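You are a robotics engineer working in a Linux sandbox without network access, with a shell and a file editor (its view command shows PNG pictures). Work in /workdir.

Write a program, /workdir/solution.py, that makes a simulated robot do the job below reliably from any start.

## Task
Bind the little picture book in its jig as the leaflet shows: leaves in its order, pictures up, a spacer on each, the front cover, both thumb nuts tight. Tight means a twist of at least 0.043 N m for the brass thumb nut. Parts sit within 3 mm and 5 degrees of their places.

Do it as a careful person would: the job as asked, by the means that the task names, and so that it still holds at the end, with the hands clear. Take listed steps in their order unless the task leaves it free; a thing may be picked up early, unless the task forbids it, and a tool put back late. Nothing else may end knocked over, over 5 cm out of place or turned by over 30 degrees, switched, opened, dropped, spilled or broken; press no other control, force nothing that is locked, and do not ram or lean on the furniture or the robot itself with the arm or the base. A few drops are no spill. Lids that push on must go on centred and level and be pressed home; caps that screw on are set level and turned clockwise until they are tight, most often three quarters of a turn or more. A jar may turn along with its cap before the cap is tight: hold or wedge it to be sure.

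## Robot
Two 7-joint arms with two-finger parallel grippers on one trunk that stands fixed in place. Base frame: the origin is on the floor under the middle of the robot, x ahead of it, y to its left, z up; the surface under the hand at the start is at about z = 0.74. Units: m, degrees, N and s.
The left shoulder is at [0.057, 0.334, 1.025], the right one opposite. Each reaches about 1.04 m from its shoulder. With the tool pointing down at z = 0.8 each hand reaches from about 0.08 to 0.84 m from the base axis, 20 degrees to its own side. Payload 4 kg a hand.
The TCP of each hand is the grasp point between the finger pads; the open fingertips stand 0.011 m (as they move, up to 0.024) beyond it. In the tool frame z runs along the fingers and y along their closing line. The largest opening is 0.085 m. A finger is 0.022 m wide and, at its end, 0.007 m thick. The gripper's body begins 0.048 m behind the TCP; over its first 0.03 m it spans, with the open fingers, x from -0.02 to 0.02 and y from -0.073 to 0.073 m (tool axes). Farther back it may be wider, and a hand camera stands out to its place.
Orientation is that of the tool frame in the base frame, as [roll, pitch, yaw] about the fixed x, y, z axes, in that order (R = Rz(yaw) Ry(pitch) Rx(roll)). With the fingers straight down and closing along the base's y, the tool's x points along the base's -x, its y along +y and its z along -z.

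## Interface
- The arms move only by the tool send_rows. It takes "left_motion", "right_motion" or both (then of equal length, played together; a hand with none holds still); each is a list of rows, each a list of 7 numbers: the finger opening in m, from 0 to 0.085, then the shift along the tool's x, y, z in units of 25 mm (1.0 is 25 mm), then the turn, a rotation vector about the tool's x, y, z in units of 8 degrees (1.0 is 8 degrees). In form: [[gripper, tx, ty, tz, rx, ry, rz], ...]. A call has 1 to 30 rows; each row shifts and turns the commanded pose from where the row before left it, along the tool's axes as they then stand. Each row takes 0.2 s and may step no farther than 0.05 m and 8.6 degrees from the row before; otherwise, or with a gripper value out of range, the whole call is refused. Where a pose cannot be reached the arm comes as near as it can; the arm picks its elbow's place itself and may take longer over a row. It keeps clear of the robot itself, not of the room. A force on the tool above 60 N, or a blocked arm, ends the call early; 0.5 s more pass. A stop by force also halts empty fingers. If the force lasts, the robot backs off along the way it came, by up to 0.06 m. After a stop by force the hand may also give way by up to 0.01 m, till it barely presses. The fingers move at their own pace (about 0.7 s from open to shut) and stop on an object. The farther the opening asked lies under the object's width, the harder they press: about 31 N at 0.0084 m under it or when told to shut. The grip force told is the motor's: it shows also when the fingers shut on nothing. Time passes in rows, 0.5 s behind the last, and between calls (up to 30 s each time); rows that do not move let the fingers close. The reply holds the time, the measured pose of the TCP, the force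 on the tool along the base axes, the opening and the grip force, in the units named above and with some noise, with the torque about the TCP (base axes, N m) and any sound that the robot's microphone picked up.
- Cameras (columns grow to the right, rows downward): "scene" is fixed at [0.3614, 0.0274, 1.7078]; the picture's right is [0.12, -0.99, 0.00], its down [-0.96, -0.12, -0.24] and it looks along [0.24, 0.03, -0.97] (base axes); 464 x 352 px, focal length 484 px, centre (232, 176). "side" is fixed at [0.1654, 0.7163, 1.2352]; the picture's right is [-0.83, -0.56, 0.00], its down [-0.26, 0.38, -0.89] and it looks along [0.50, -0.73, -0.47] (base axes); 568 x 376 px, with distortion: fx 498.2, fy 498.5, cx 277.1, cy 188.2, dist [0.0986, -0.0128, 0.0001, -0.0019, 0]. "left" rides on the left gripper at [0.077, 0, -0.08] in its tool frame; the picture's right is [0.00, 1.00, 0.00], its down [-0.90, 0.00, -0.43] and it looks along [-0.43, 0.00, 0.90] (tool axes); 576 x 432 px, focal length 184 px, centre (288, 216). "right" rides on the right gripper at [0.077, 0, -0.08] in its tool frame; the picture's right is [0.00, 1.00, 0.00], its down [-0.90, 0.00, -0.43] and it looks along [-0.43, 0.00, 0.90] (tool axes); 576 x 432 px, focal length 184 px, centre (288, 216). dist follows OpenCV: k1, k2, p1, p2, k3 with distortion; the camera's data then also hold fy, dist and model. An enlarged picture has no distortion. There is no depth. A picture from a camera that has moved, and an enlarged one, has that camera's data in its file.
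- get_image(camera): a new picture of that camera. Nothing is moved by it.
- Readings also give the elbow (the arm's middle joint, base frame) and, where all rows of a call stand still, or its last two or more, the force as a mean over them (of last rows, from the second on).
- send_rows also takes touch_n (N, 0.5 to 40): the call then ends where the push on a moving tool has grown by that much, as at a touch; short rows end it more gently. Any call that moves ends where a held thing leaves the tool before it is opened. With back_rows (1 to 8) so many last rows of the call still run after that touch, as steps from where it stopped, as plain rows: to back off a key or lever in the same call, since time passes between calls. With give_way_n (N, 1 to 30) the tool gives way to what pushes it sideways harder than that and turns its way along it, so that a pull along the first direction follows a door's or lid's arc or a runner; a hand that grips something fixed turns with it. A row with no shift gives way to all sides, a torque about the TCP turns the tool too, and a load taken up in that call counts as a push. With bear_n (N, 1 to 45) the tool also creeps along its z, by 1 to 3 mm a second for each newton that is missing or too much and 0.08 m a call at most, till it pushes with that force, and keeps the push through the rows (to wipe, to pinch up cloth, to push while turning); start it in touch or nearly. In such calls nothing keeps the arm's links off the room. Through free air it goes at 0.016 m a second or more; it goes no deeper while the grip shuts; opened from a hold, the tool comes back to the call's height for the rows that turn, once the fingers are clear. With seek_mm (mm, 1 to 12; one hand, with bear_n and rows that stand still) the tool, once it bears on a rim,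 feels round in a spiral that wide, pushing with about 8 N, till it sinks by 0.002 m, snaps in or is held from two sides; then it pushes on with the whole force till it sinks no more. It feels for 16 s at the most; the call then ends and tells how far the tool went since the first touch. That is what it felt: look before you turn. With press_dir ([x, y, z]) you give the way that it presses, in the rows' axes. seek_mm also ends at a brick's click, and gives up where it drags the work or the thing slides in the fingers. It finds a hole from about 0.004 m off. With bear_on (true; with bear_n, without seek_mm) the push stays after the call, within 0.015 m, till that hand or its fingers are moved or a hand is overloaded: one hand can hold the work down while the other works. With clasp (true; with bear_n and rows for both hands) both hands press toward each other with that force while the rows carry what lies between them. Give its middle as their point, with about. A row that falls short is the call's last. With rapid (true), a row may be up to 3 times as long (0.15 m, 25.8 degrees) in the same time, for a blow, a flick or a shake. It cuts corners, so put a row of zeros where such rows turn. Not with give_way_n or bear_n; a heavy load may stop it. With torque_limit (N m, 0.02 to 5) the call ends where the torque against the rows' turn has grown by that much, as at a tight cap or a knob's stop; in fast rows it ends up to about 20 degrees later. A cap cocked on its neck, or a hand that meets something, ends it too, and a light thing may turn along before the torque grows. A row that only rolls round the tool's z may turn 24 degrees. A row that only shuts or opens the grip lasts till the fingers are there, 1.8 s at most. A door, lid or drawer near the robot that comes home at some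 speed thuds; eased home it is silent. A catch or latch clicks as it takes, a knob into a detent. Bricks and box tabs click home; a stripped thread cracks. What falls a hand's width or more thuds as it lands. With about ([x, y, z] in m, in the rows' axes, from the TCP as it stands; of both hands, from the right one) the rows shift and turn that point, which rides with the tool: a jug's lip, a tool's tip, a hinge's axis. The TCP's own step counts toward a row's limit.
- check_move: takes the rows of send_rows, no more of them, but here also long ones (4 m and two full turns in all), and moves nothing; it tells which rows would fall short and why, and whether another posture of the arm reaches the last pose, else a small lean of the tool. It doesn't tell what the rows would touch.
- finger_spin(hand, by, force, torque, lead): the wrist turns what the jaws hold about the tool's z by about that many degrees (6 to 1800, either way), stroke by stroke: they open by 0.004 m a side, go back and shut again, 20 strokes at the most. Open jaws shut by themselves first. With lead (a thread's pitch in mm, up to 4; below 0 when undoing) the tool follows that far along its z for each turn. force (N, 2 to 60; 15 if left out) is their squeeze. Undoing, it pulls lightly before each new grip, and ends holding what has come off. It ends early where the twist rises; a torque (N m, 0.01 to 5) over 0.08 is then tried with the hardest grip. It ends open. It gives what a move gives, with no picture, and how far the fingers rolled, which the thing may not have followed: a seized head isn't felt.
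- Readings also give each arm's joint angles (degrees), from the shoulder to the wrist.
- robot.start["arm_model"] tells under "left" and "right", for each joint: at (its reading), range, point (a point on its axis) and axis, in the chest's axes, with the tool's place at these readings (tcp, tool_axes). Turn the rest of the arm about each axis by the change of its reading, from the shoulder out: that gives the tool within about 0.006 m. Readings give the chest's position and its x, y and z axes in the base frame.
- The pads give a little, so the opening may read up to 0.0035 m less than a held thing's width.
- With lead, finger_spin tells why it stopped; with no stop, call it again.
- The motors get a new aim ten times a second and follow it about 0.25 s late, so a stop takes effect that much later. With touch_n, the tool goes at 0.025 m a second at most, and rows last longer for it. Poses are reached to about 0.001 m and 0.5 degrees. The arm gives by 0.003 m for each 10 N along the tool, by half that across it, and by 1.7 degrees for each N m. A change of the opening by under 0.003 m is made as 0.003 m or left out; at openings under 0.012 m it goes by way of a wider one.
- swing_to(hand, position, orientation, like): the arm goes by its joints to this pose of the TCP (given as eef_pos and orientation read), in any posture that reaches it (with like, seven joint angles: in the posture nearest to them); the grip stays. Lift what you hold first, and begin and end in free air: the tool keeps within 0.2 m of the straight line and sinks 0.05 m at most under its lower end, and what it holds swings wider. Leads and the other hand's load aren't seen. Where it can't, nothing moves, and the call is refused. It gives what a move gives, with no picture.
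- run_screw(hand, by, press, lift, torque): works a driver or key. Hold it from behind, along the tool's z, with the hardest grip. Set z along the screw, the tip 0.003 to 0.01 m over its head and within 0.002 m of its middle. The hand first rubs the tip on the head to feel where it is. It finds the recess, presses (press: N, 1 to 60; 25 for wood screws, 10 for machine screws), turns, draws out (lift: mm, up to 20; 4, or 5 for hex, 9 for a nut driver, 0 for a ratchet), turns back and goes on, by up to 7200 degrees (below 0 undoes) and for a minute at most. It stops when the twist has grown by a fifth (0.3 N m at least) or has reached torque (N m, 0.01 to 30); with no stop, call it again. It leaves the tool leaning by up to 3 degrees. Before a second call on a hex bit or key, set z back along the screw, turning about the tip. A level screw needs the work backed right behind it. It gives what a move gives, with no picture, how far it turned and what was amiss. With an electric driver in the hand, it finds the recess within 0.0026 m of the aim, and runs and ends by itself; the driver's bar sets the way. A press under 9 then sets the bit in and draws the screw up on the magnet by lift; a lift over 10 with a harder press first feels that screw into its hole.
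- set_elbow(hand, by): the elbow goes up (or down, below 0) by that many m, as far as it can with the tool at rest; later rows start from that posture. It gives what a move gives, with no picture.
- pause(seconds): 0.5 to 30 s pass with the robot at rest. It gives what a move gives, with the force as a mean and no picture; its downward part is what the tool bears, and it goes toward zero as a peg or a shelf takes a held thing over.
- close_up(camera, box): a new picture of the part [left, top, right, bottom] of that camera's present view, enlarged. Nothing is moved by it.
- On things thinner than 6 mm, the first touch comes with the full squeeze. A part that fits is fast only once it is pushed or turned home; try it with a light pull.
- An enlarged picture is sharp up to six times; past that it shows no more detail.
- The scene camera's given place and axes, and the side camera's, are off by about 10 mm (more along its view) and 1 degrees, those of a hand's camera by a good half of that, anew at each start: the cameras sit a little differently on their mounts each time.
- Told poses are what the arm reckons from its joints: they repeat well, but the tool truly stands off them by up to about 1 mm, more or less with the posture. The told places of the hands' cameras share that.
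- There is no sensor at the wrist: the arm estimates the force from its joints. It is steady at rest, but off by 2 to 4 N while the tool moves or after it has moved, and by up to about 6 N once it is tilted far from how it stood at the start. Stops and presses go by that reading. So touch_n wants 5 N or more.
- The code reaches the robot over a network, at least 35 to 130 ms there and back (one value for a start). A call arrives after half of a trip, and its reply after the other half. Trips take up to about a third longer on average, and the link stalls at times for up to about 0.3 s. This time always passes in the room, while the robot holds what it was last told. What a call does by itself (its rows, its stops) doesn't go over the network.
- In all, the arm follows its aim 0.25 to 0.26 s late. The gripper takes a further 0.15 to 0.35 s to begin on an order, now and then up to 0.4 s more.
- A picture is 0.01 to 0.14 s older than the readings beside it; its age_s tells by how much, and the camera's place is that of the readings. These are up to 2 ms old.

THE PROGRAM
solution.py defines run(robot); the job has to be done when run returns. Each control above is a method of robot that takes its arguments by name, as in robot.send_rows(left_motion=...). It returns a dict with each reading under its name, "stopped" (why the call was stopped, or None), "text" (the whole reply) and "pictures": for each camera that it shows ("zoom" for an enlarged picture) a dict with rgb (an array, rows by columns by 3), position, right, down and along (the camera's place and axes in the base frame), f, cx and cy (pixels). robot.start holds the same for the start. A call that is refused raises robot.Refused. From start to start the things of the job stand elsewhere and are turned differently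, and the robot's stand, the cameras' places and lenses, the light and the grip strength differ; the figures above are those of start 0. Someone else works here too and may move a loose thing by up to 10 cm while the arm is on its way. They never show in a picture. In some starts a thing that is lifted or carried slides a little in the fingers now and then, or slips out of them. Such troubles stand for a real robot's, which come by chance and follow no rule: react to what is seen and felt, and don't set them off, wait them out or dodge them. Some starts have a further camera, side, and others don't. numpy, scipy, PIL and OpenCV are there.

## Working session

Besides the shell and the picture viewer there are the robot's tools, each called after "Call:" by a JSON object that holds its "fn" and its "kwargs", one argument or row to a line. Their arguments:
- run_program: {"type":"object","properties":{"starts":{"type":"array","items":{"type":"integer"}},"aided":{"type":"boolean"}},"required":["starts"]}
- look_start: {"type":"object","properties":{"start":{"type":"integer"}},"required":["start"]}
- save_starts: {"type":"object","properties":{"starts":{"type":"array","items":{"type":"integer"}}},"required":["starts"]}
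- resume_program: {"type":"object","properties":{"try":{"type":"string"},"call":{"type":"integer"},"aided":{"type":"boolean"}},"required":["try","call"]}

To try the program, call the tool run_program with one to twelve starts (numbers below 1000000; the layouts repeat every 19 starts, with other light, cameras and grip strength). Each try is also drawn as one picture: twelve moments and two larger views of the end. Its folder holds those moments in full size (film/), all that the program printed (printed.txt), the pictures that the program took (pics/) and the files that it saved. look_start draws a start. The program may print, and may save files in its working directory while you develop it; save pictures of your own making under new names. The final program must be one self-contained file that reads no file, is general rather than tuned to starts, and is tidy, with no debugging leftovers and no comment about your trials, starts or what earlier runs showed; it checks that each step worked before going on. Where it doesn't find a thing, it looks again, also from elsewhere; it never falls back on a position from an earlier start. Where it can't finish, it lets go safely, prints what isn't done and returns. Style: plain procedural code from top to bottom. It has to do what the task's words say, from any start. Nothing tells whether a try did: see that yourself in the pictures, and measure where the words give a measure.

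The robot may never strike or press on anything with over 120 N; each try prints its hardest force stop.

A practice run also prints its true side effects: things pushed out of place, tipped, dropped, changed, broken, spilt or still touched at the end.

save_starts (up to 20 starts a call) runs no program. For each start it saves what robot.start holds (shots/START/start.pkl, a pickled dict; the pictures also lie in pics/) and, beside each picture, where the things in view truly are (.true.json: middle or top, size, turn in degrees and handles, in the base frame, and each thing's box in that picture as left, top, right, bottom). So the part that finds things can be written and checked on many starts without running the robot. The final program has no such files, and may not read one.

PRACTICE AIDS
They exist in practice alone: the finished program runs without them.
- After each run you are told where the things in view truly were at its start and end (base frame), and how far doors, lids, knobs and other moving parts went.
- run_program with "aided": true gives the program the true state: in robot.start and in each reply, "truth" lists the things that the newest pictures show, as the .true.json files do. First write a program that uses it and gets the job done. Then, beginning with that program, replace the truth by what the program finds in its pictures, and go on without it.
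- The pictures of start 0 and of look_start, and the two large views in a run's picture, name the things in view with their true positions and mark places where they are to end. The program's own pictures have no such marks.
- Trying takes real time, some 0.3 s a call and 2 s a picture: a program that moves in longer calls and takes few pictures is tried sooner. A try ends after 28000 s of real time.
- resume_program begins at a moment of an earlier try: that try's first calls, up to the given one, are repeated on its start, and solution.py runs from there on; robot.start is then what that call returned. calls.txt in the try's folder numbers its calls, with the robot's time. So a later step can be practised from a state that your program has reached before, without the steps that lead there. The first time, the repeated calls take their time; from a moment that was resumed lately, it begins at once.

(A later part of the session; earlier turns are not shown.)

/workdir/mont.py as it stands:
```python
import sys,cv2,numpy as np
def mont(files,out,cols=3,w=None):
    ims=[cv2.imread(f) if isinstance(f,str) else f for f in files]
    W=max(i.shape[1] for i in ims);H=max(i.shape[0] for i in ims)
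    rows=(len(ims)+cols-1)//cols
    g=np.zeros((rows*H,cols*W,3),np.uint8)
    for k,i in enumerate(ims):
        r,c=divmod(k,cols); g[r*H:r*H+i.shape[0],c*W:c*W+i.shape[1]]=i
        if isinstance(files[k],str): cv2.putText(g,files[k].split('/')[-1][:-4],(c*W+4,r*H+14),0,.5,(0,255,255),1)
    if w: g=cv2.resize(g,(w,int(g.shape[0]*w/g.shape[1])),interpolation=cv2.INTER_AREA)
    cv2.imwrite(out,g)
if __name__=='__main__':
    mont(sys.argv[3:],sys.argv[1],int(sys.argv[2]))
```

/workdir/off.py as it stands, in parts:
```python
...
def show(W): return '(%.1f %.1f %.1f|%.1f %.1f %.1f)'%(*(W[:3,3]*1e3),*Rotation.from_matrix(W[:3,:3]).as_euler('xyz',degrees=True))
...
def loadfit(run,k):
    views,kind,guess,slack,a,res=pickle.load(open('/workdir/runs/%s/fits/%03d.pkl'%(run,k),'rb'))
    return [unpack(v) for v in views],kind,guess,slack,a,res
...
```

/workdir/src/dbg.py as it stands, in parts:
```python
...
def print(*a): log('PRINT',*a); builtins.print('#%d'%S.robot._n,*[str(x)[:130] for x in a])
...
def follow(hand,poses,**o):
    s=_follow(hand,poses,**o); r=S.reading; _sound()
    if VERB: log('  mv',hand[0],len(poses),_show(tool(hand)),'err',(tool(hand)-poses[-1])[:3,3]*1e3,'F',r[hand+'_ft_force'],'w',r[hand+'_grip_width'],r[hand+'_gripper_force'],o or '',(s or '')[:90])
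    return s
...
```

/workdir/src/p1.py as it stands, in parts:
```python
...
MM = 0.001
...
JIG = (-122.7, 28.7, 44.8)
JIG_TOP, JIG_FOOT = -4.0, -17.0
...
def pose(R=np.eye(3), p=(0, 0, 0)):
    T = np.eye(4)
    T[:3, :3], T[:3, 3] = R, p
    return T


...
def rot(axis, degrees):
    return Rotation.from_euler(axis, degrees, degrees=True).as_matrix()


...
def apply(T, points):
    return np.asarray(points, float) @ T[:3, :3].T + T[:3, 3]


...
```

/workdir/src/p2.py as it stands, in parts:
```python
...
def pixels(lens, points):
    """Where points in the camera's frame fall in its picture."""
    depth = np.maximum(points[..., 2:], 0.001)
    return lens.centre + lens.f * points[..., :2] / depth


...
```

```bash
cd /workdir && sed -i 's/    if VERB: log/    if VERB and poses: log/' src/dbg.py && awk -F'#' '{split($2,a," "); if((a[1]>=112&&a[1]<=182)||(a[1]>=345&&a[1]<=372)) print}' runs/021_start10/log.txt | cut -c1-190
```

```text
 114.8 #112   mv l 1 (672.9 74.6 814.4|-179.8 -20.1 4.9) err [-0.26  0.86 -1.12] F [-0.4, -0.9, -0.2] w 0.0632 0.1  
 114.8 #113 fit077 pick_flat blue q 0.97 n 328 (652.8 71.1 753.4|-0.2 0.3 -174.9) d (0.4 0.9 1.2|0.0 0.3 -0.1)
 115.7 #114   mv l 1 (673.1 72.6 793.9|-179.8 -20.2 4.9) err [ 0.44 -0.13  0.05] F [-0.3, -1.2, 1.1] w 0.0632 0.0  
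 116.8 #115   mv l 3 (672.4 73.1 784.9|-179.8 -20.1 4.9) err [-0.26  0.37 -0.95] F [-0.5, -1.7, 0.5] w 0.0632 0.1  
 118.4 #116   mv l 5 (672.9 72.2 771.8|-179.8 -20.1 4.9) err [-0.07 -0.25 -0.9 ] F [-0.4, -1.2, 1.7] w 0.0632 0.1 {'touch_n': 6} 
 119.7 #117   mv l 2 (672.9 72.1 771.8|-179.8 -20.1 4.9) err [-0.06 -0.33 -0.81] F [-0.6, -1.1, 1.9] w 0.056 17.2  
 120.9 #118   mv l 3 (673.0 72.5 792.3|-179.8 -20.1 4.9) err [ 0.04  0.11 -0.23] F [-0.7, -1.1, 0.4] w 0.056 17.2  
 120.9 #119 fit078 in_hand blue q 0.97 n 297 (653.8 70.5 773.6|-0.0 0.4 -174.4) d (-0.7 0.4 -0.4|-0.0 0.1 0.6)
 122.2 #120   mv l 2 (672.9 72.6 827.8|-179.8 -20.2 5.0) err [-0.06  0.2  -0.23] F [-0.7, -0.7, 0.4] w 0.052 0.0  stopped in row 2 (left hand): the held thing left the tool; the commanded po
 122.2 #120 PRINT Setback: the left hand was stopped: stopped in row 2 (left hand): the held thing left the tool; the commanded pose is now the measured one
 122.2 #120 STATE e120
 123.8 #121   mv l 5 (673.5 73.0 936.1|-179.9 -20.1 5.0) err [0.6  0.4  0.07] F [-0.9, -1.7, -0.2] w 0.052 0.0  
 127.7 #122   mv l 17 (360.3 401.1 1009.3|-180.0 -0.4 -50.0) err [ 0.3  1.1 -0.7] F [0.1, -1.2, -0.2] w 0.052 0.1  
 132.0 #123   mv r 18 (700.5 -62.4 934.1|-179.8 0.1 23.0) err [0.1  1.71 0.46] F [0.5, 1.5, 1.4] w 0.0852 0.1  
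 133.3 #124   mv r 3 (711.1 -58.5 879.2|-179.8 0.0 23.0) err [0.02 1.1  1.11] F [0.7, 0.6, -0.7] w 0.0852 0.0  
 134.0 #125   mv r 1 (711.1 -58.7 879.1|-179.8 0.0 23.0) err [0.02 0.79 0.9 ] F [0.0, 1.0, 0.1] w 0.0852 0.1  
 134.0 #126 fit079 measure_jig jig q 0.67 n 160 (708.8 -12.8 762.1|-0.0 0.1 90.1) d (-0.2 2.1 0.2|-0.0 0.1 -0.1)
 134.9 #127   mv r 1 (708.9 -59.2 875.2|-179.8 0.0 23.0) err [-0.01  0.6   0.81] F [2.4, -0.9, -0.5] w 0.0852 0.1  
 135.6 #128   mv r 1 (708.9 -58.9 875.1|-179.8 0.0 23.0) err [-0.01  0.84  0.63] F [2.5, -0.9, -0.5] w 0.0852 0.1  
 135.6 #129 fit080 in_stack blue q 0.00 n 0 (708.8 -12.8 762.1|0.0 0.0 90.1) d (0.0 0.0 0.0|0.0 0.0 0.0) jig: (0.0 0.0 0.0|0.0 0.0 0.0)
 136.8 #130   mv r 3 (700.0 -62.7 934.2|-179.8 -0.1 23.0) err [-0.09  0.68  0.55] F [0.9, 0.7, 0.1] w 0.0852 0.1  
 141.1 #131   mv r 18 (359.5 -399.5 1010.4|179.7 -0.1 49.8) err [-0.5  0.5  0.4] F [2.2, -1.6, 0.5] w 0.0852 0.0  
 145.3 #132   mv l 18 (700.1 75.2 933.2|180.0 0.3 -22.3) err [-0.32 -0.06 -0.44] F [-1.0, 0.2, 1.9] w 0.0852 0.1  
 146.4 #133   mv l 2 (700.7 75.1 900.2|179.9 0.1 -22.3) err [ 0.28 -0.16  0.2 ] F [0.1, -0.9, 1.1] w 0.0852 0.1  
 147.2 #134   mv l 1 (700.6 75.2 899.9|179.9 0.1 -22.3) err [ 0.16 -0.04 -0.12] F [0.1, -1.4, 1.2] w 0.0852 0.0  
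 147.2 #135 wide135
 147.2 #136 fit081 spot blue q 0.95 n 321 (650.7 71.3 753.4|0.0 0.3 -175.2) d (-0.0 -1.2 1.9|0.0 0.3 -1.2)
 147.2 #136 fit082 spot blue q 0.95 n 321 (650.7 71.3 753.4|0.1 0.4 -175.2) d (-0.1 -1.2 1.9|0.1 0.4 -1.2)
 147.2 #137 fit083 spot blue q 0.72 n 245 (744.5 79.3 754.6|0.4 -2.0 4.9) d (0.2 -0.6 3.1|0.4 -2.0 -1.1)
 147.2 #137 fit084 spot blue q 0.72 n 245 (744.6 79.2 755.8|0.2 -2.7 4.8) d (0.3 -0.7 4.3|0.2 -2.7 -1.2)
 149.1 #138   mv l 2 (697.7 76.0 866.0|179.9 0.2 -22.3) err [0.2  0.77 0.06] F [0.3, -1.1, 0.7] w 0.0852 0.0  
 149.8 #139   mv l 1 (697.6 75.6 866.0|179.9 0.2 -22.3) err [0.08 0.29 0.05] F [0.1, -1.3, 0.2] w 0.0852 0.1  
 149.8 #140 fit085 examine blue q 1.00 n 336 (650.6 71.1 753.5|0.2 0.3 -175.2) d (0.1 0.2 0.1|0.2 -0.0 -0.0)
 151.1 #141   mv l 3 (720.3 130.2 865.6|179.8 0.2 -22.3) err [ 0.12 -0.58 -0.34] F [-1.3, -1.3, 0.6] w 0.0852 0.2  
 151.9 #142   mv l 1 (720.1 130.6 866.1|179.9 0.1 -22.3) err [-0.09 -0.12  0.19] F [-1.2, -0.7, 0.6] w 0.0852 0.1  
 151.9 #143 fit086 examine blue q 0.99 n 668 (650.5 71.1 753.3|-0.1 0.1 -175.1) d (0.1 -0.1 -0.2|-0.3 -0.2 0.0)
 153.6 #144   mv l 5 (675.9 20.2 865.8|-179.9 0.1 -22.3) err [ 1.08  0.52 -0.14] F [-2.0, -0.3, 0.3] w 0.0852 0.0  
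 154.3 #145   mv l 1 (675.7 20.0 865.7|179.9 0.2 -22.3) err [ 0.77  0.27 -0.23] F [-2.2, -0.5, 0.1] w 0.0852 0.1  
 154.3 #146 fit087 examine blue q 0.98 n 986 (650.5 71.2 753.4|0.3 0.2 -175.2) d (-0.1 -0.0 0.1|0.4 0.0 -0.0)
 154.3 #146 PLAN blue (-24, 0, 0) left (-20.1 -0.0 18.4|180.0 -20.0 180.0) True
 156.3 #147   mv l 6 (670.8 73.0 828.8|179.4 -20.3 5.2) err [0.28 0.07 0.75] F [0.5, -1.1, 0.4] w 0.0632 0.1  
 157.0 #148   mv l 1 (670.4 73.2 817.3|179.6 -20.4 5.0) err [-0.12  0.27  0.47] F [-0.3, -2.0, 0.5] w 0.0632 0.1  
 157.0 #149 fit088 pick_flat blue q 0.99 n 333 (650.8 71.2 753.2|-0.0 0.3 -175.1) d (-0.3 -0.1 -0.2|-0.3 0.1 0.1)
 158.0 #150   mv l 1 (670.8 73.0 793.8|180.0 -20.2 4.8) err [0.13 0.07 0.14] F [0.0, -0.5, -0.1] w 0.0632 0.0  
 159.2 #151   mv l 3 (670.9 73.3 784.7|-179.9 -20.1 4.8) err [ 0.23  0.37 -0.96] F [-0.3, -0.9, 0.7] w 0.0632 0.0  
 160.8 #152   mv l 5 (671.0 72.6 772.1|-179.9 -20.2 4.8) err [ 0.46 -0.01 -0.42] F [0.1, -1.2, 1.1] w 0.0632 0.1 {'touch_n': 6} 
 162.3 #153   mv l 2 (670.9 72.3 772.5|-179.9 -20.2 4.8) err [ 0.31 -0.3   0.03] F [0.2, -1.1, 0.8] w 0.056 17.4  
 163.5 #154   mv l 3 (670.5 72.4 793.0|180.0 -20.2 4.8) err [-0.12 -0.17  0.52] F [-0.2, -1.1, -0.1] w 0.056 16.4  
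 163.5 #155 fit089 in_hand blue q 0.97 n 298 (650.7 70.4 773.5|-0.1 0.4 -174.6) d (-0.4 0.3 -0.2|-0.3 0.2 0.5)
 164.8 #156   mv l 2 (670.3 72.8 828.6|-179.9 -20.1 4.8) err [-0.31  0.24  0.61] F [-1.0, -0.6, -0.6] w 0.056 17.2  
 166.9 #157   mv l 12 (697.8 0.5 828.6|-179.8 -19.7 -61.1) err [-11.27  33.15   0.58] F [-0.4, -0.6, 0.0] w 0.052 0.1  stopped in row 9 (left hand): the held thing left the tool; the command
 166.9 #157 PRINT Setback: the left hand was stopped: stopped in row 9 (left hand): the held thing left the tool; the commanded pose is now the measured one
 166.9 #157 STATE e157
 168.3 #158   mv l 4 (697.5 0.2 935.4|-180.0 -19.7 -60.9) err [-0.3  -0.3  -0.61] F [-1.6, -1.6, -1.0] w 0.052 0.1  
 172.8 #159   mv l 20 (359.8 400.1 1009.8|-179.9 0.1 -50.1) err [-0.2  0.1 -0.2] F [-1.0, -0.2, 0.1] w 0.052 0.1  
 177.4 #160   mv r 18 (701.3 -64.1 934.8|180.0 -0.1 22.9) err [ 1.16 -0.59  1.16] F [0.4, -0.2, 0.3] w 0.0852 0.1  
 178.5 #161   mv r 3 (709.9 -61.5 879.3|180.0 -0.1 22.9) err [ 0.99 -1.7   1.01] F [1.4, 0.2, 1.3] w 0.0852 0.2  
 179.3 #162   mv r 1 (709.6 -61.1 879.1|180.0 -0.1 22.9) err [ 0.59 -1.13  0.71] F [1.6, 0.3, 1.0] w 0.0852 0.1  
 179.3 #163 fit090 measure_jig jig q 0.51 n 122 (709.1 -13.1 761.4|-0.0 -0.1 89.9) d (-0.3 -0.3 -0.7|-0.0 -0.1 -0.1)
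 180.3 #164   mv r 1 (710.1 -60.4 900.6|179.7 -7.9 22.9) err [ 1.19 -0.6   0.6 ] F [2.3, -0.3, 0.4] w 0.0852 0.0  
 181.1 #165   mv r 1 (710.3 -60.2 900.8|179.8 -7.9 22.9) err [ 1.27 -0.34  0.74] F [2.7, 0.1, 0.5] w 0.0852 0.1  
 181.1 #166 wide166
 181.1 #167 fit091 spot jig q 0.77 n 183 (708.9 -13.5 760.2|-0.0 0.1 90.1) d (-2.0 2.1 -1.8|-0.0 0.1 0.1)
 181.1 #167 fit092 spot posts q 0.20 n 15 (708.6 -13.9 760.2|-0.0 0.1 90.1) d (-0.4 0.4 0.1|-0.0 -0.0 -0.1) jig: (-1.1 0.3 -1.9|-0.0 0.1 -0.0)
 181.1 #168 fit093 spot jig q 0.77 n 183 (709.1 -107.5 760.5|0.1 -0.1 -89.9) d (2.0 -1.9 -1.5|0.1 -0.1 0.1)
 181.1 #168 fit094 spot posts q 0.00 n 0 (709.1 -107.5 760.5|0.1 -0.1 -89.9) d (-0.0 0.0 0.0|-0.0 0.0 -0.0)
 182.8 #169   mv r 2 (710.2 -61.2 877.4|179.8 -0.1 22.7) err [ 1.16 -0.68  1.08] F [1.7, 1.3, -0.3] w 0.0852 0.0  
 183.5 #170   mv r 1 (709.8 -61.0 876.6|179.7 0.0 22.8) err [ 0.64 -0.41  0.17] F [1.0, 0.9, -1.0] w 0.0852 0.3  
 183.5 #171 fit095 measure_jig jig q 0.78 n 185 (709.1 -13.8 760.0|-0.0 -0.0 90.0) d (-0.3 -0.2 -0.2|-0.0 -0.0 -0.1)
 184.4 #172   mv r 1 (709.9 -60.5 872.8|179.7 0.0 22.8) err [0.78 0.3  0.58] F [2.5, -0.2, 0.6] w 0.0852 0.1  
 185.1 #173   mv r 1 (709.8 -60.4 872.8|179.7 0.0 22.8) err [0.61 0.37 0.52] F [2.5, -0.1, 0.5] w 0.0852 0.1  
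 185.1 #174 fit096 in_stack blue q 0.00 n 0 (709.1 -13.8 760.0|0.0 0.0 90.0) d (0.0 0.0 0.0|0.0 0.0 0.0) jig: (0.0 0.0 0.0|0.0 0.0 0.0)
 186.2 #175   mv r 2 (711.1 -23.2 900.3|179.6 -8.1 25.5) err [-0.01 -0.04  0.3 ] F [0.4, 0.9, 0.4] w 0.0852 0.1  
 186.9 #176   mv r 1 (711.1 -23.2 900.5|179.7 -8.1 25.4) err [-0.01 -0.04  0.47] F [0.6, 0.8, 0.5] w 0.0852 0.1  
 186.9 #177 wide177
 186.9 #178 fit097 spot blue q 0.18 n 62 (664.8 39.2 753.1|0.0 0.1 140.4) d (-0.3 1.5 1.6|0.0 0.1 2.4)
 186.9 #178 fit098 spot blue q 0.23 n 78 (664.5 38.6 749.6|9.7 2.6 141.1) d (-0.4 2.1 -1.9|9.7 2.6 3.1)
 186.9 #179 fit099 spot blue q 0.22 n 75 (735.1 -18.9 755.6|-0.1 -0.0 -40.4) d (-2.6 2.5 4.1|-0.1 -0.0 1.6) jig: (-5.1 -26.0 -4.4|-0.1 -0.0 -130.4)
 186.9 #179 fit100 spot blue q 0.25 n 84 (736.4 -17.0 761.2|-6.8 -6.9 -38.0) d (-2.9 4.7 9.7|-6.8 -6.9 4.0) jig: (-3.2 -27.3 1.2|-6.8 -6.9 -128.0)
 186.9 #180 fit101 spot blue q 0.13 n 44 (738.9 15.2 752.0|0.0 0.0 55.8) d (-1.3 -1.2 0.5|0.0 0.0 1.8)
 186.9 #180 fit102 spot blue q 0.13 n 45 (739.0 15.2 753.3|-2.5 4.5 55.9) d (-1.3 -1.3 1.8|-2.5 4.5 1.9)
 186.9 #181 fit103 spot blue q 0.00 n 0 (683.4 -59.0 751.5|0.0 0.0 -126.0) d (0.0 0.0 0.0|0.0 0.0 0.0)
 186.9 #181 fit104 spot blue q 0.00 n 0 (683.4 -59.0 751.5|0.0 0.0 -126.0) d (0.0 0.0 0.0|0.0 0.0 0.0)
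 186.9 #182 fit105 spot blue q 0.22 n 76 (678.6 30.0 760.3|0.0 0.1 149.8) d (0.9 -0.1 8.8|0.0 0.1 -0.2)
 186.9 #182 fit106 spot blue q 0.35 n 116 (680.9 28.6 768.5|9.4 13.9 149.4) d (-1.8 0.0 17.0|9.4 13.9 -0.6)
 368.6 #345   mv l 1 (665.9 151.7 793.7|-179.9 -19.9 5.0) err [ 0.18 -1.01 -0.11] F [-1.6, -2.1, -0.1] w 0.0636 0.1  
 369.7 #346   mv l 3 (665.8 152.1 784.5|-179.8 -19.8 5.0) err [ 0.08 -0.61 -1.31] F [-1.1, -2.1, 0.2] w 0.0636 0.0  
 371.3 #347   mv l 5 (664.8 152.5 771.6|-179.8 -19.7 5.0) err [-0.92 -0.75 -1.38] F [-0.6, -1.9, 2.1] w 0.0636 0.1 {'touch_n': 6} 
 372.0 #348   mv l 1 (664.1 151.8 772.0|-179.8 -19.8 5.0) err [-0.7 -0.7 -0.6] F [-0.4, -2.0, 2.0] w 0.0636 0.0  
 373.4 #349   mv l 2 (664.1 151.7 772.2|-179.9 -19.8 5.0) err [-0.63 -0.73 -0.34] F [-0.3, -1.9, 2.0] w 0.056 17.2  
 374.5 #350   mv l 3 (664.4 151.6 792.2|-179.9 -19.8 5.0) err [-0.27 -0.76 -0.31] F [-1.5, -0.8, 0.1] w 0.056 16.7  
 374.5 #351 fit161 in_hand yellow q 0.97 n 299 (646.5 149.6 773.1|-0.0 0.3 -174.4) d (-0.7 0.3 -0.3|-0.2 0.2 0.5)
 375.6 #352   mv l 2 (664.0 151.6 827.3|-179.8 -19.7 5.0) err [-0.64 -0.68 -0.71] F [-0.6, -0.6, -0.7] w 0.056 17.2  
 378.5 #353   mv l 12 (710.1 -31.2 827.7|179.8 -19.6 -90.6) err [-0.01 -0.35 -0.27] F [-1.5, -0.4, 0.6] w 0.056 16.9  
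 379.3 #354   mv l 1 (709.9 -30.4 819.3|179.9 -19.6 -90.5) err [-0.21  0.45  0.05] F [-1.1, -1.1, 0.3] w 0.056 17.6  
 379.3 #355 fit162 in_hand yellow q 0.85 n 262 (710.2 -12.7 800.8|0.3 0.4 89.9) d (0.1 0.0 0.0|0.2 0.2 -0.1) jig: (0.4 -0.3 38.8|0.3 0.4 -0.1)
 379.3 #356 fit163 measure_jig jig q 0.00 n 0 (709.9 -13.1 761.9|0.0 0.0 90.1) d (0.0 0.0 0.0|0.0 0.0 0.0)
 379.3 #356 PRINT Setback: the jig is not where it was
 379.3 #356 STATE e356
 380.2 #357   mv l 1 (709.5 -31.0 827.8|179.8 -19.5 -90.5) err [-0.59 -0.2  -0.17] F [-1.9, -1.9, -0.6] w 0.056 16.6  
 383.2 #358   mv l 12 (662.2 151.8 828.0|179.8 -19.4 4.8) err [-1.35 -0.84  0.03] F [-0.5, -1.3, 0.5] w 0.056 17.4  
 384.1 #359   mv l 2 (663.3 152.0 787.0|179.9 -19.4 4.7) err [-0.25 -0.64 -0.44] F [0.4, -0.4, 0.1] w 0.056 17.0  
 385.9 #360   mv l 6 (663.0 152.5 772.5|179.9 -19.5 4.7) err [-0.55 -0.14  0.56] F [-1.0, -0.4, 1.2] w 0.056 16.8 {'touch_n': 6} 
 387.2 #361   mv l 2 (662.5 152.8 771.8|179.9 -19.5 4.7) err [-0.99  0.17 -0.19] F [-0.5, -0.6, -0.7] w 0.0664 0.0  
 389.2 #362   mv l 7 (662.6 152.8 833.3|179.9 -19.5 4.7) err [-0.79  0.15  0.34] F [-0.2, -0.3, -0.2] w 0.0664 0.1  
 390.5 #363   mv l 4 (662.4 152.6 935.7|179.9 -19.5 4.7) err [-0.91 -0.06 -0.26] F [-0.6, 0.0, -0.2] w 0.0664 0.1  
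 394.1 #364   mv l 15 (359.4 400.5 1010.6|179.9 -0.1 -50.1) err [-0.6  0.5  0.6] F [-0.1, -0.9, 0.3] w 0.0664 0.1  
 398.4 #365   mv r 18 (699.9 -64.2 933.6|-179.9 0.4 23.0) err [-0.51 -0.06 -0.04] F [0.5, 0.0, -0.2] w 0.0852 0.2  
 399.7 #366   mv r 3 (709.8 -60.0 877.8|-179.9 0.4 23.0) err [-0.17  0.1  -0.29] F [1.3, 1.2, -0.9] w 0.0852 0.1  
 400.4 #367   mv r 1 (709.8 -59.8 877.9|-179.9 0.4 23.0) err [-0.16  0.29 -0.16] F [1.0, 1.1, -0.4] w 0.0852 0.1  
 400.4 #368 fit164 measure_jig jig q 0.68 n 162 (709.0 -12.6 762.0|-0.0 0.0 90.1) d (0.5 0.9 0.0|-0.0 0.0 0.0)
 401.3 #369   mv r 1 (708.9 -59.6 875.0|-179.9 0.3 23.0) err [-0.19 -0.04  0.78] F [-0.4, 1.3, -1.1] w 0.0852 0.0  
 402.0 #370   mv r 1 (708.6 -59.7 874.2|-179.9 0.4 23.0) err [-0.47 -0.14 -0.1 ] F [-0.4, 1.5, -1.1] w 0.0852 0.1  
 402.0 #371 fit165 in_stack yellow q 0.00 n 0 (709.0 -12.6 775.5|0.0 0.0 90.1) d (-0.0 0.0 0.0|0.0 0.0 -0.0) jig: (-0.0 0.0 13.5|0.0 0.0 -0.0)
 403.4 #372   mv r 3 (699.9 -63.6 934.1|-179.9 0.2 23.0) err [ 0.16 -0.1   0.44] F [0.2, -1.0, -1.5] w 0.0852 0.2  
```

```bash
cd /workdir && grep "SPIN\|NUT\|SOUND" runs/021_start3/log.txt; python3 -c "
import pickle
st=pickle.load(open('shots/0/start.pkl','rb')); print(st.keys())"
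```

```text
 376.6 #360 NUT gap 5.84
 429.3 #363 SPIN 720.0 5 None
 440.7 #369 NUT gap 3.84
 492.9 #372 SPIN 720.0 5 None
 505.2 #378 NUT gap 2.68
 563.1 #381 SPIN 611.0 6 the twist at the wrist rose to the torque asked for
 571.3 #387 NUT gap 1.09
 586.3 #390 SPIN 2.0 2 the twist at the wrist rose to the torque asked for
 617.8 #417 NUT gap 5.62
 669.9 #420 SPIN 720.0 5 None
 681.8 #426 NUT gap 3.77
 734.1 #429 SPIN 720.0 5 None
 745.7 #435 NUT gap 2.33
 805.0 #438 SPIN 611.0 6 the twist at the wrist rose to the torque asked for
 813.8 #444 NUT gap 1.02
 828.7 #447 SPIN 1.0 2 the twist at the wrist rose to the torque asked for
dict_keys(['stopped', 'text', 'time_s', 'left_eef_pos', 'left_orientation', 'left_ft_force', 'left_torque', 'left_grip_width', 'left_gripper_force', 'left_joint angles', 'left_elbow', 'right_eef_pos', 'right_orientation', 'right_ft_force', 'right_torque', 'right_grip_width', 'right_gripper_force', 'right_joint angles', 'right_elbow', 'chest position', 'chest axes', 'pictures', 'arm_model'])
```

```bash
cd /workdir && d=runs/021_start10/fits; python3 mont.py v/a.png 3 $d/079.jpg $d/090.jpg $d/095.jpg $d/164.jpg $d/163.jpg $d/106.jpg; grep "calibrate\|spot jig" runs/021_start10/log.txt | cut -c1-170 | head -30; awk -F'#' '{split($2,a," "); if((a[1]>=183&&a[1]<=250)) print}' runs/021_start10/log.txt | grep -v " mv " | cut -c1-190
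```

```text
  14.7 #9 fit001 spot jig q 0.90 n 215 (717.0 -17.4 763.2|2.2 0.1 90.3) d (0.1 -3.0 1.2|2.2 0.1 0.3)
  14.7 #10 fit003 spot jig q 0.90 n 215 (717.4 -111.4 763.3|-2.1 -0.1 -89.7) d (-0.1 3.4 1.3|-2.1 -0.1 0.3)
  34.9 #28 fit017 calibrate green q 0.98 n 333 (633.3 223.4 760.9|0.3 -0.1 -174.7) d (-0.6 1.2 1.8|-0.0 0.1 0.1)
  39.3 #31 fit018 calibrate green q 1.00 n 341 (634.1 237.3 761.1|-0.3 -0.0 -174.7) d (-2.1 -13.8 0.3|-0.6 0.0 0.1)
  43.5 #34 fit019 calibrate green q 0.99 n 337 (629.8 228.3 759.3|0.0 -0.1 -174.7) d (3.1 -5.2 -1.5|-0.3 -0.0 0.1)
  47.7 #37 fit020 calibrate green q 0.97 n 329 (633.8 223.5 760.8|0.3 -0.1 -174.8) d (-0.5 -0.0 -0.1|0.1 -0.0 -0.0)
  49.9 #40 fit021 calibrate green q 0.99 n 336 (631.5 225.7 761.4|0.1 -0.2 -174.8) d (1.6 -2.5 0.5|-0.2 -0.1 -0.1)
  53.9 #43 fit022 calibrate green q 0.51 n 172 (633.0 221.8 759.9|0.1 -0.2 -174.6) d (0.5 1.5 -1.0|-0.2 -0.1 0.1)
  57.3 #46 fit023 calibrate green q 0.48 n 164 (632.5 226.9 759.2|1.4 0.2 -174.6) d (0.5 -3.5 -1.7|1.1 0.3 0.1)
  71.4 #59 fit028 calibrate pink q 0.96 n 326 (647.5 -285.6 755.7|-0.4 -0.0 177.9) d (0.2 -0.8 1.6|-0.2 -0.0 -0.1)
  75.9 #62 fit029 calibrate pink q 0.98 n 330 (656.5 -276.8 755.4|0.0 0.4 177.8) d (-8.7 -9.2 -0.4|0.5 0.4 -0.2)
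  79.3 #65 fit030 calibrate pink q 0.95 n 318 (650.4 -279.2 757.1|-0.1 0.2 177.8) d (-2.7 -6.5 1.4|0.3 0.2 -0.2)
  82.7 #68 fit031 calibrate pink q 0.89 n 300 (647.9 -285.6 755.7|-0.3 0.0 178.0) d (-0.5 -0.0 0.0|0.1 0.0 0.0)
  84.7 #71 fit032 calibrate pink q 0.98 n 335 (647.7 -285.8 753.4|-0.2 -0.0 178.0) d (-0.3 0.2 -2.2|0.2 0.0 0.1)
  88.6 #74 fit033 calibrate pink q 0.98 n 333 (651.8 -290.1 757.3|-0.0 -0.2 177.9) d (-4.5 4.3 1.6|0.4 -0.1 -0.1)
  92.1 #77 fit034 calibrate pink q 1.00 n 340 (659.5 -290.0 755.6|0.2 -0.1 177.9) d (-12.1 3.9 -0.1|0.6 -0.1 -0.1)
  97.0 #82 fit035 spot jig q 0.68 n 161 (711.0 -12.6 761.9|0.3 0.1 90.1) d (0.4 -4.5 -0.1|0.3 0.1 0.1)
  97.0 #83 fit037 spot jig q 0.68 n 161 (711.2 -106.6 762.1|-0.2 -0.1 -89.9) d (-0.4 4.7 0.1|-0.2 -0.1 0.1)
 181.1 #167 fit091 spot jig q 0.77 n 183 (708.9 -13.5 760.2|-0.0 0.1 90.1) d (-2.0 2.1 -1.8|-0.0 0.1 0.1)
 181.1 #168 fit093 spot jig q 0.77 n 183 (709.1 -107.5 760.5|0.1 -0.1 -89.9) d (2.0 -1.9 -1.5|0.1 -0.1 0.1)
 186.9 #183 fit107 spot blue q 0.00 n 0 (760.7 -17.5 751.5|0.0 0.0 -30.0) d (-0.0 -0.0 0.0|0.0 0.0 0.0)
 186.9 #183 fit108 spot blue q 0.00 n 0 (760.7 -17.5 751.5|0.0 0.0 -30.0) d (-0.0 -0.0 0.0|0.0 0.0 0.0)
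 186.9 #184 fit109 spot blue q 0.11 n 38 (699.1 37.7 750.8|0.1 -0.0 60.1) d (-0.4 0.8 -0.7|0.1 -0.0 0.1)
 186.9 #184 fit110 spot blue q 0.16 n 53 (698.4 38.0 747.7|-1.2 10.7 59.9) d (-0.6 1.5 -3.8|-1.2 10.7 -0.1)
 186.9 #185 fit111 spot blue q 0.00 n 0 (653.0 -43.7 751.5|0.0 0.0 -120.0) d (0.0 0.0 0.0|0.0 0.0 -0.0)
 186.9 #185 fit112 spot blue q 0.00 n 0 (653.0 -43.7 751.5|0.0 0.0 -120.0) d (0.0 0.0 0.0|0.0 0.0 -0.0)
 190.5 #188 wide188
 190.5 #189 fit113 spot blue q 0.35 n 118 (674.6 32.3 754.7|0.1 -0.1 143.6) d (1.2 0.7 3.2|0.1 -0.1 -0.4)
 190.5 #189 fit114 spot blue q 1.00 n 336 (673.5 32.6 754.4|7.7 26.9 149.6) d (2.3 1.0 2.9|7.7 26.9 5.6)
 203.2 #195 fit115 examine blue q 0.95 n 313 (673.6 32.5 753.9|7.7 26.8 149.4) d (0.1 0.0 -0.5|0.1 -0.2 -0.2)
 205.3 #198 fit116 examine blue q 0.94 n 618 (673.6 32.4 753.9|7.6 26.8 149.4) d (0.0 0.0 -0.0|-0.1 0.0 0.0)
 207.7 #201 fit117 examine blue q 0.91 n 893 (673.7 32.4 754.0|7.9 26.8 149.4) d (-0.1 -0.0 0.0|0.3 0.0 0.0)
 207.7 #201 PLAN blue (-24, 0, 0) right (-24.5 0.0 17.5|180.0 -2.0 0.0) True
 219.3 #206 fit118 pick_flat blue q 0.99 n 335 (673.7 32.8 754.7|7.8 26.6 149.6) d (-0.2 -0.2 0.8|-0.2 -0.2 0.2)
 225.6 #212 fit119 in_hand blue q 1.00 n 228 (674.7 32.8 774.7|7.2 26.9 149.3) d (-0.7 -0.2 -0.7|-0.4 0.2 -0.3)
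 230.3 #216 fit120 in_hand blue q 1.00 n 227 (709.0 -14.0 798.9|0.1 -0.2 90.2) d (0.0 0.0 0.0|0.2 -0.2 0.0) jig: (-0.2 0.1 38.9|0.1 -0.2 0.2)
 230.3 #217 fit121 measure_jig jig q 0.82 n 86 (710.2 -13.1 760.1|-0.0 0.0 90.1) d (0.7 -1.1 0.1|-0.0 0.0 0.1)
 235.1 #221 fit122 in_hand blue q 0.99 n 180 (710.1 -13.4 763.5|0.2 0.1 90.3) d (0.0 0.0 0.2|0.2 -0.1 0.0) jig: (-0.4 0.1 3.5|0.2 0.1 0.2)
 238.1 #224 fit123 measure_jig jig q 1.00 n 237 (709.6 -13.1 761.5|0.0 -0.0 90.1) d (-0.0 0.6 1.4|0.0 -0.0 0.0)
 238.1 #225 fit124 in_stack blue q 0.99 n 288 (710.0 -13.5 762.5|0.1 -0.1 90.3) d (-0.4 -0.4 1.0|0.1 -0.1 0.2) jig: (-0.4 -0.4 1.0|0.1 -0.1 0.2)
 238.1 #225 STATE s1
 238.1 #225 STEP spacer 2.0
 238.1 #225 PLAN spacer (0, 0, 0) right (-3.5 0.0 18.2|180.0 -12.0 0.0) True
 240.7 #228 fit125 pick_flat spacer q 0.97 n 123 (577.5 -30.0 754.4|0.1 -0.3 86.8) d (0.2 -0.5 0.4|0.0 -0.3 -0.1)
 246.8 #234 fit126 in_hand spacer q 1.00 n 103 (577.4 -29.3 775.0|0.3 -1.5 86.9) d (0.5 0.0 0.0|0.3 -1.4 0.1)
 250.5 #238 fit127 in_hand spacer q 1.00 n 103 (710.3 -13.6 799.5|-0.1 0.0 89.9) d (0.0 -0.0 0.0|0.1 -0.2 -0.0) jig: (-0.5 -0.7 38.0|-0.1 0.0 -0.1)
 250.5 #239 fit128 measure_jig jig q 1.00 n 93 (709.8 -13.1 761.8|-0.0 -0.0 90.0) d (0.0 -0.2 0.4|-0.0 -0.0 -0.1)
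 254.9 #243 fit129 in_hand spacer q 0.96 n 52 (710.1 -13.2 768.7|-0.1 0.2 89.9) d (-0.1 -0.0 -0.1|-0.0 0.1 -0.0) jig: (-0.2 -0.4 6.9|-0.1 0.2 -0.1)
 257.9 #246 fit130 measure_jig jig q 1.00 n 238 (709.6 -13.0 761.9|0.0 -0.2 90.1) d (0.0 0.1 0.1|0.0 -0.2 0.1)
 257.9 #247 fit131 in_stack spacer q 0.99 n 75 (709.8 -13.1 764.7|-0.1 -1.8 90.6) d (-0.1 -0.2 0.7|-0.1 -1.8 0.5) jig: (-0.1 -0.2 2.7|-0.1 -1.8 0.5)
 257.9 #247 STATE s2
 257.9 #247 STEP pink 4.5
 257.9 #247 PLAN pink (-24, 0, 0) right (-26.2 0.0 18.0|180.0 -8.0 0.0) True
 261.9 #250 fit132 pick_flat pink q 1.00 n 339 (654.7 -284.0 754.2|0.0 -0.2 177.9) d (1.1 -1.7 1.6|0.1 -0.3 -0.1)
```

View /workdir/v/a.png

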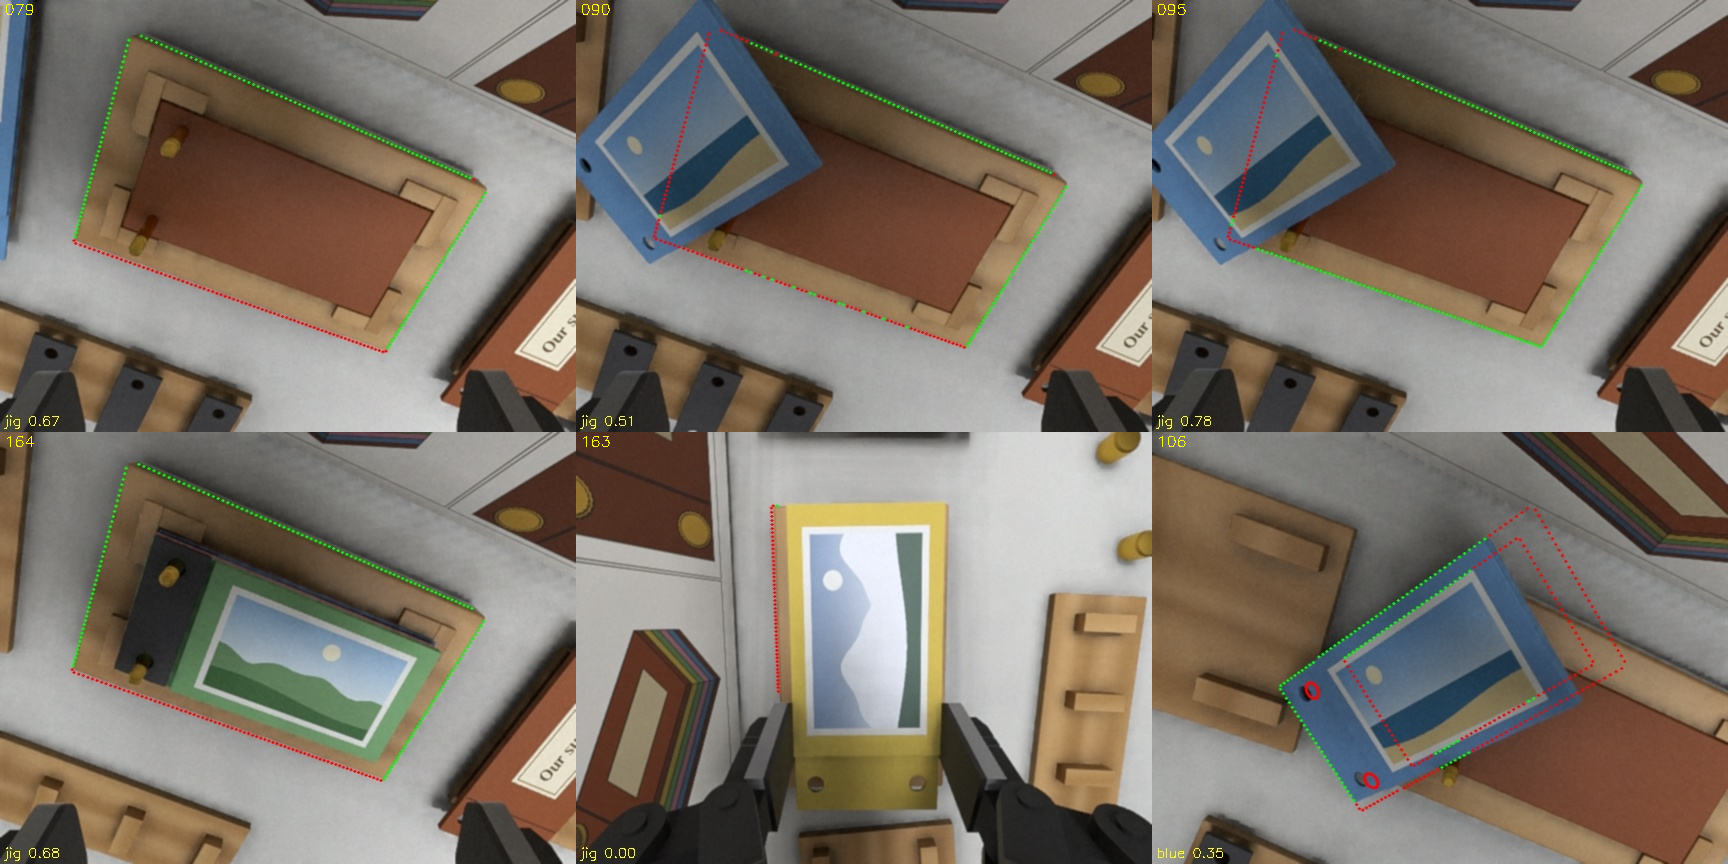

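```bash
cd /workdir && cat > t4.py <<'E'
exec(open('/workdir/off.py').read())
views,kind,guess,slack,a,res=loadfit('021_start10',79)
v=views[0]
true=pose(rot('z',90),(.710,-.013,.7615))
print(show(res), (inv(true)@v.camera)[:3,3]*1e3)
im=cv2.resize(np.clip(v.image*1.3,0,255).astype(np.uint8)[:,:,::-1],None,fx=3,fy=3,interpolation=cv2.INTER_CUBIC)
for z,c in((JIG_TOP,(0,255,0)),(JIG_FOOT,(0,0,255)),(-21.5,(255,0,0))):
    P=[(x,y,z) for x in np.linspace(JIG[0],JIG[1],25) for y in (-JIG[2],JIG[2])]+[(x,y,z) for x in JIG[:2] for y in np.linspace(-JIG[2],JIG[2],15)]
    uv=pixels(v,apply(inv(v.camera)@true,np.array(P)*MM))
    for u,w in (uv+.5)*3-.5: cv2.circle(im,(int(u),int(w)),2,c,-1)
cv2.imwrite('v/a.png',im[60:1120,180:1520])
E
python3 t4.py
```

```text
(708.8 -12.8 762.1|-0.0 0.1 90.1) [-16.27 -77.15 194.18]
```

View /workdir/v/a.png

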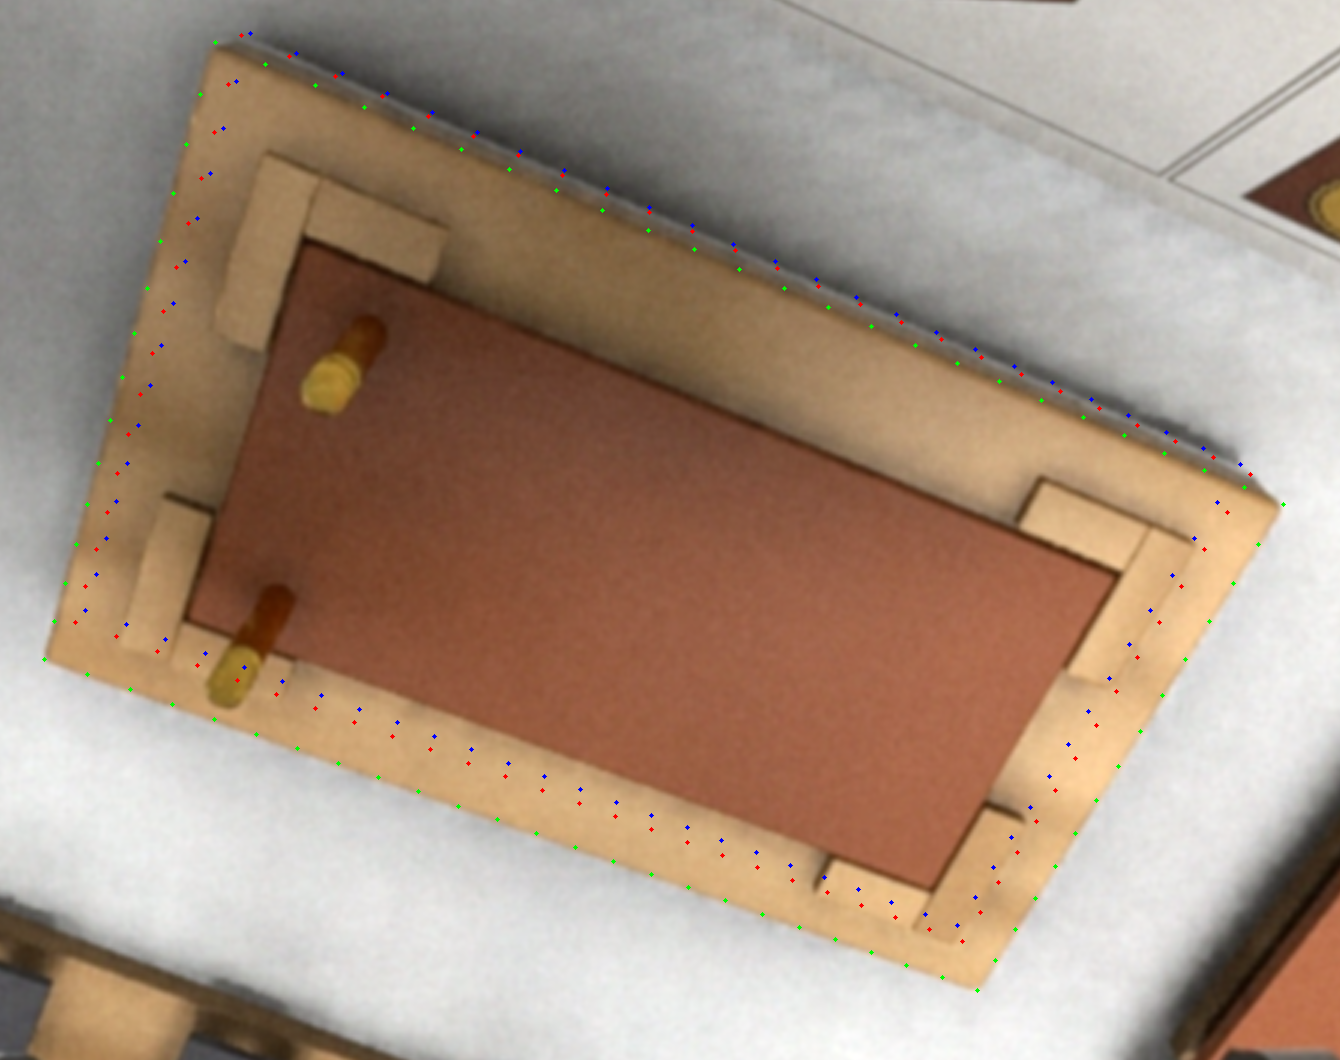

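```bash
cd /workdir && d=runs/021_start10/fits; python3 mont.py v/a.png 3 $d/021.jpg $d/022.jpg $d/023.jpg; for r in runs/019_* runs/021_*; do echo $r $(grep "calibrate" $r/log.txt | awk '{print substr($5,1,1) $7}'); done
```

```text
runs/019_start0 g0.98 g1.00 g1.00 g0.99 g0.98 g0.99 g0.96 p0.98 p0.97 p0.95 p0.91 p0.99 p0.98 p1.00
runs/019_start13 g0.98 g1.00 g0.99 g0.98 g1.00 g0.96 g0.93 p0.98 p0.97 p0.96 p0.95 p0.98 p0.99 p0.99
runs/019_start15 y1.00 y1.00 y0.99 y0.99 y1.00 y0.98 y0.96 p1.00 p1.00 p0.89 p0.99 p0.99 p0.98
runs/019_start3 g0.97 g1.00 g1.00 g0.97 g1.00 g0.99 g0.96 p1.00 p0.98 p0.96 p0.99 p0.99 p1.00
runs/021_start10 g0.98 g1.00 g0.99 g0.97 g0.99 g0.51 g0.48 p0.96 p0.98 p0.95 p0.89 p0.98 p0.98 p1.00
runs/021_start15 y0.99 y1.00 y0.98 y1.00 y1.00 y0.98 y0.97 p1.00 p0.99 p0.90 p0.99 p0.99 p0.99
runs/021_start3 g0.99 g1.00 g0.99 g0.96 g1.00 g0.99 g0.98 p1.00 p0.98 p0.98 p0.99 p0.99 p1.00
```

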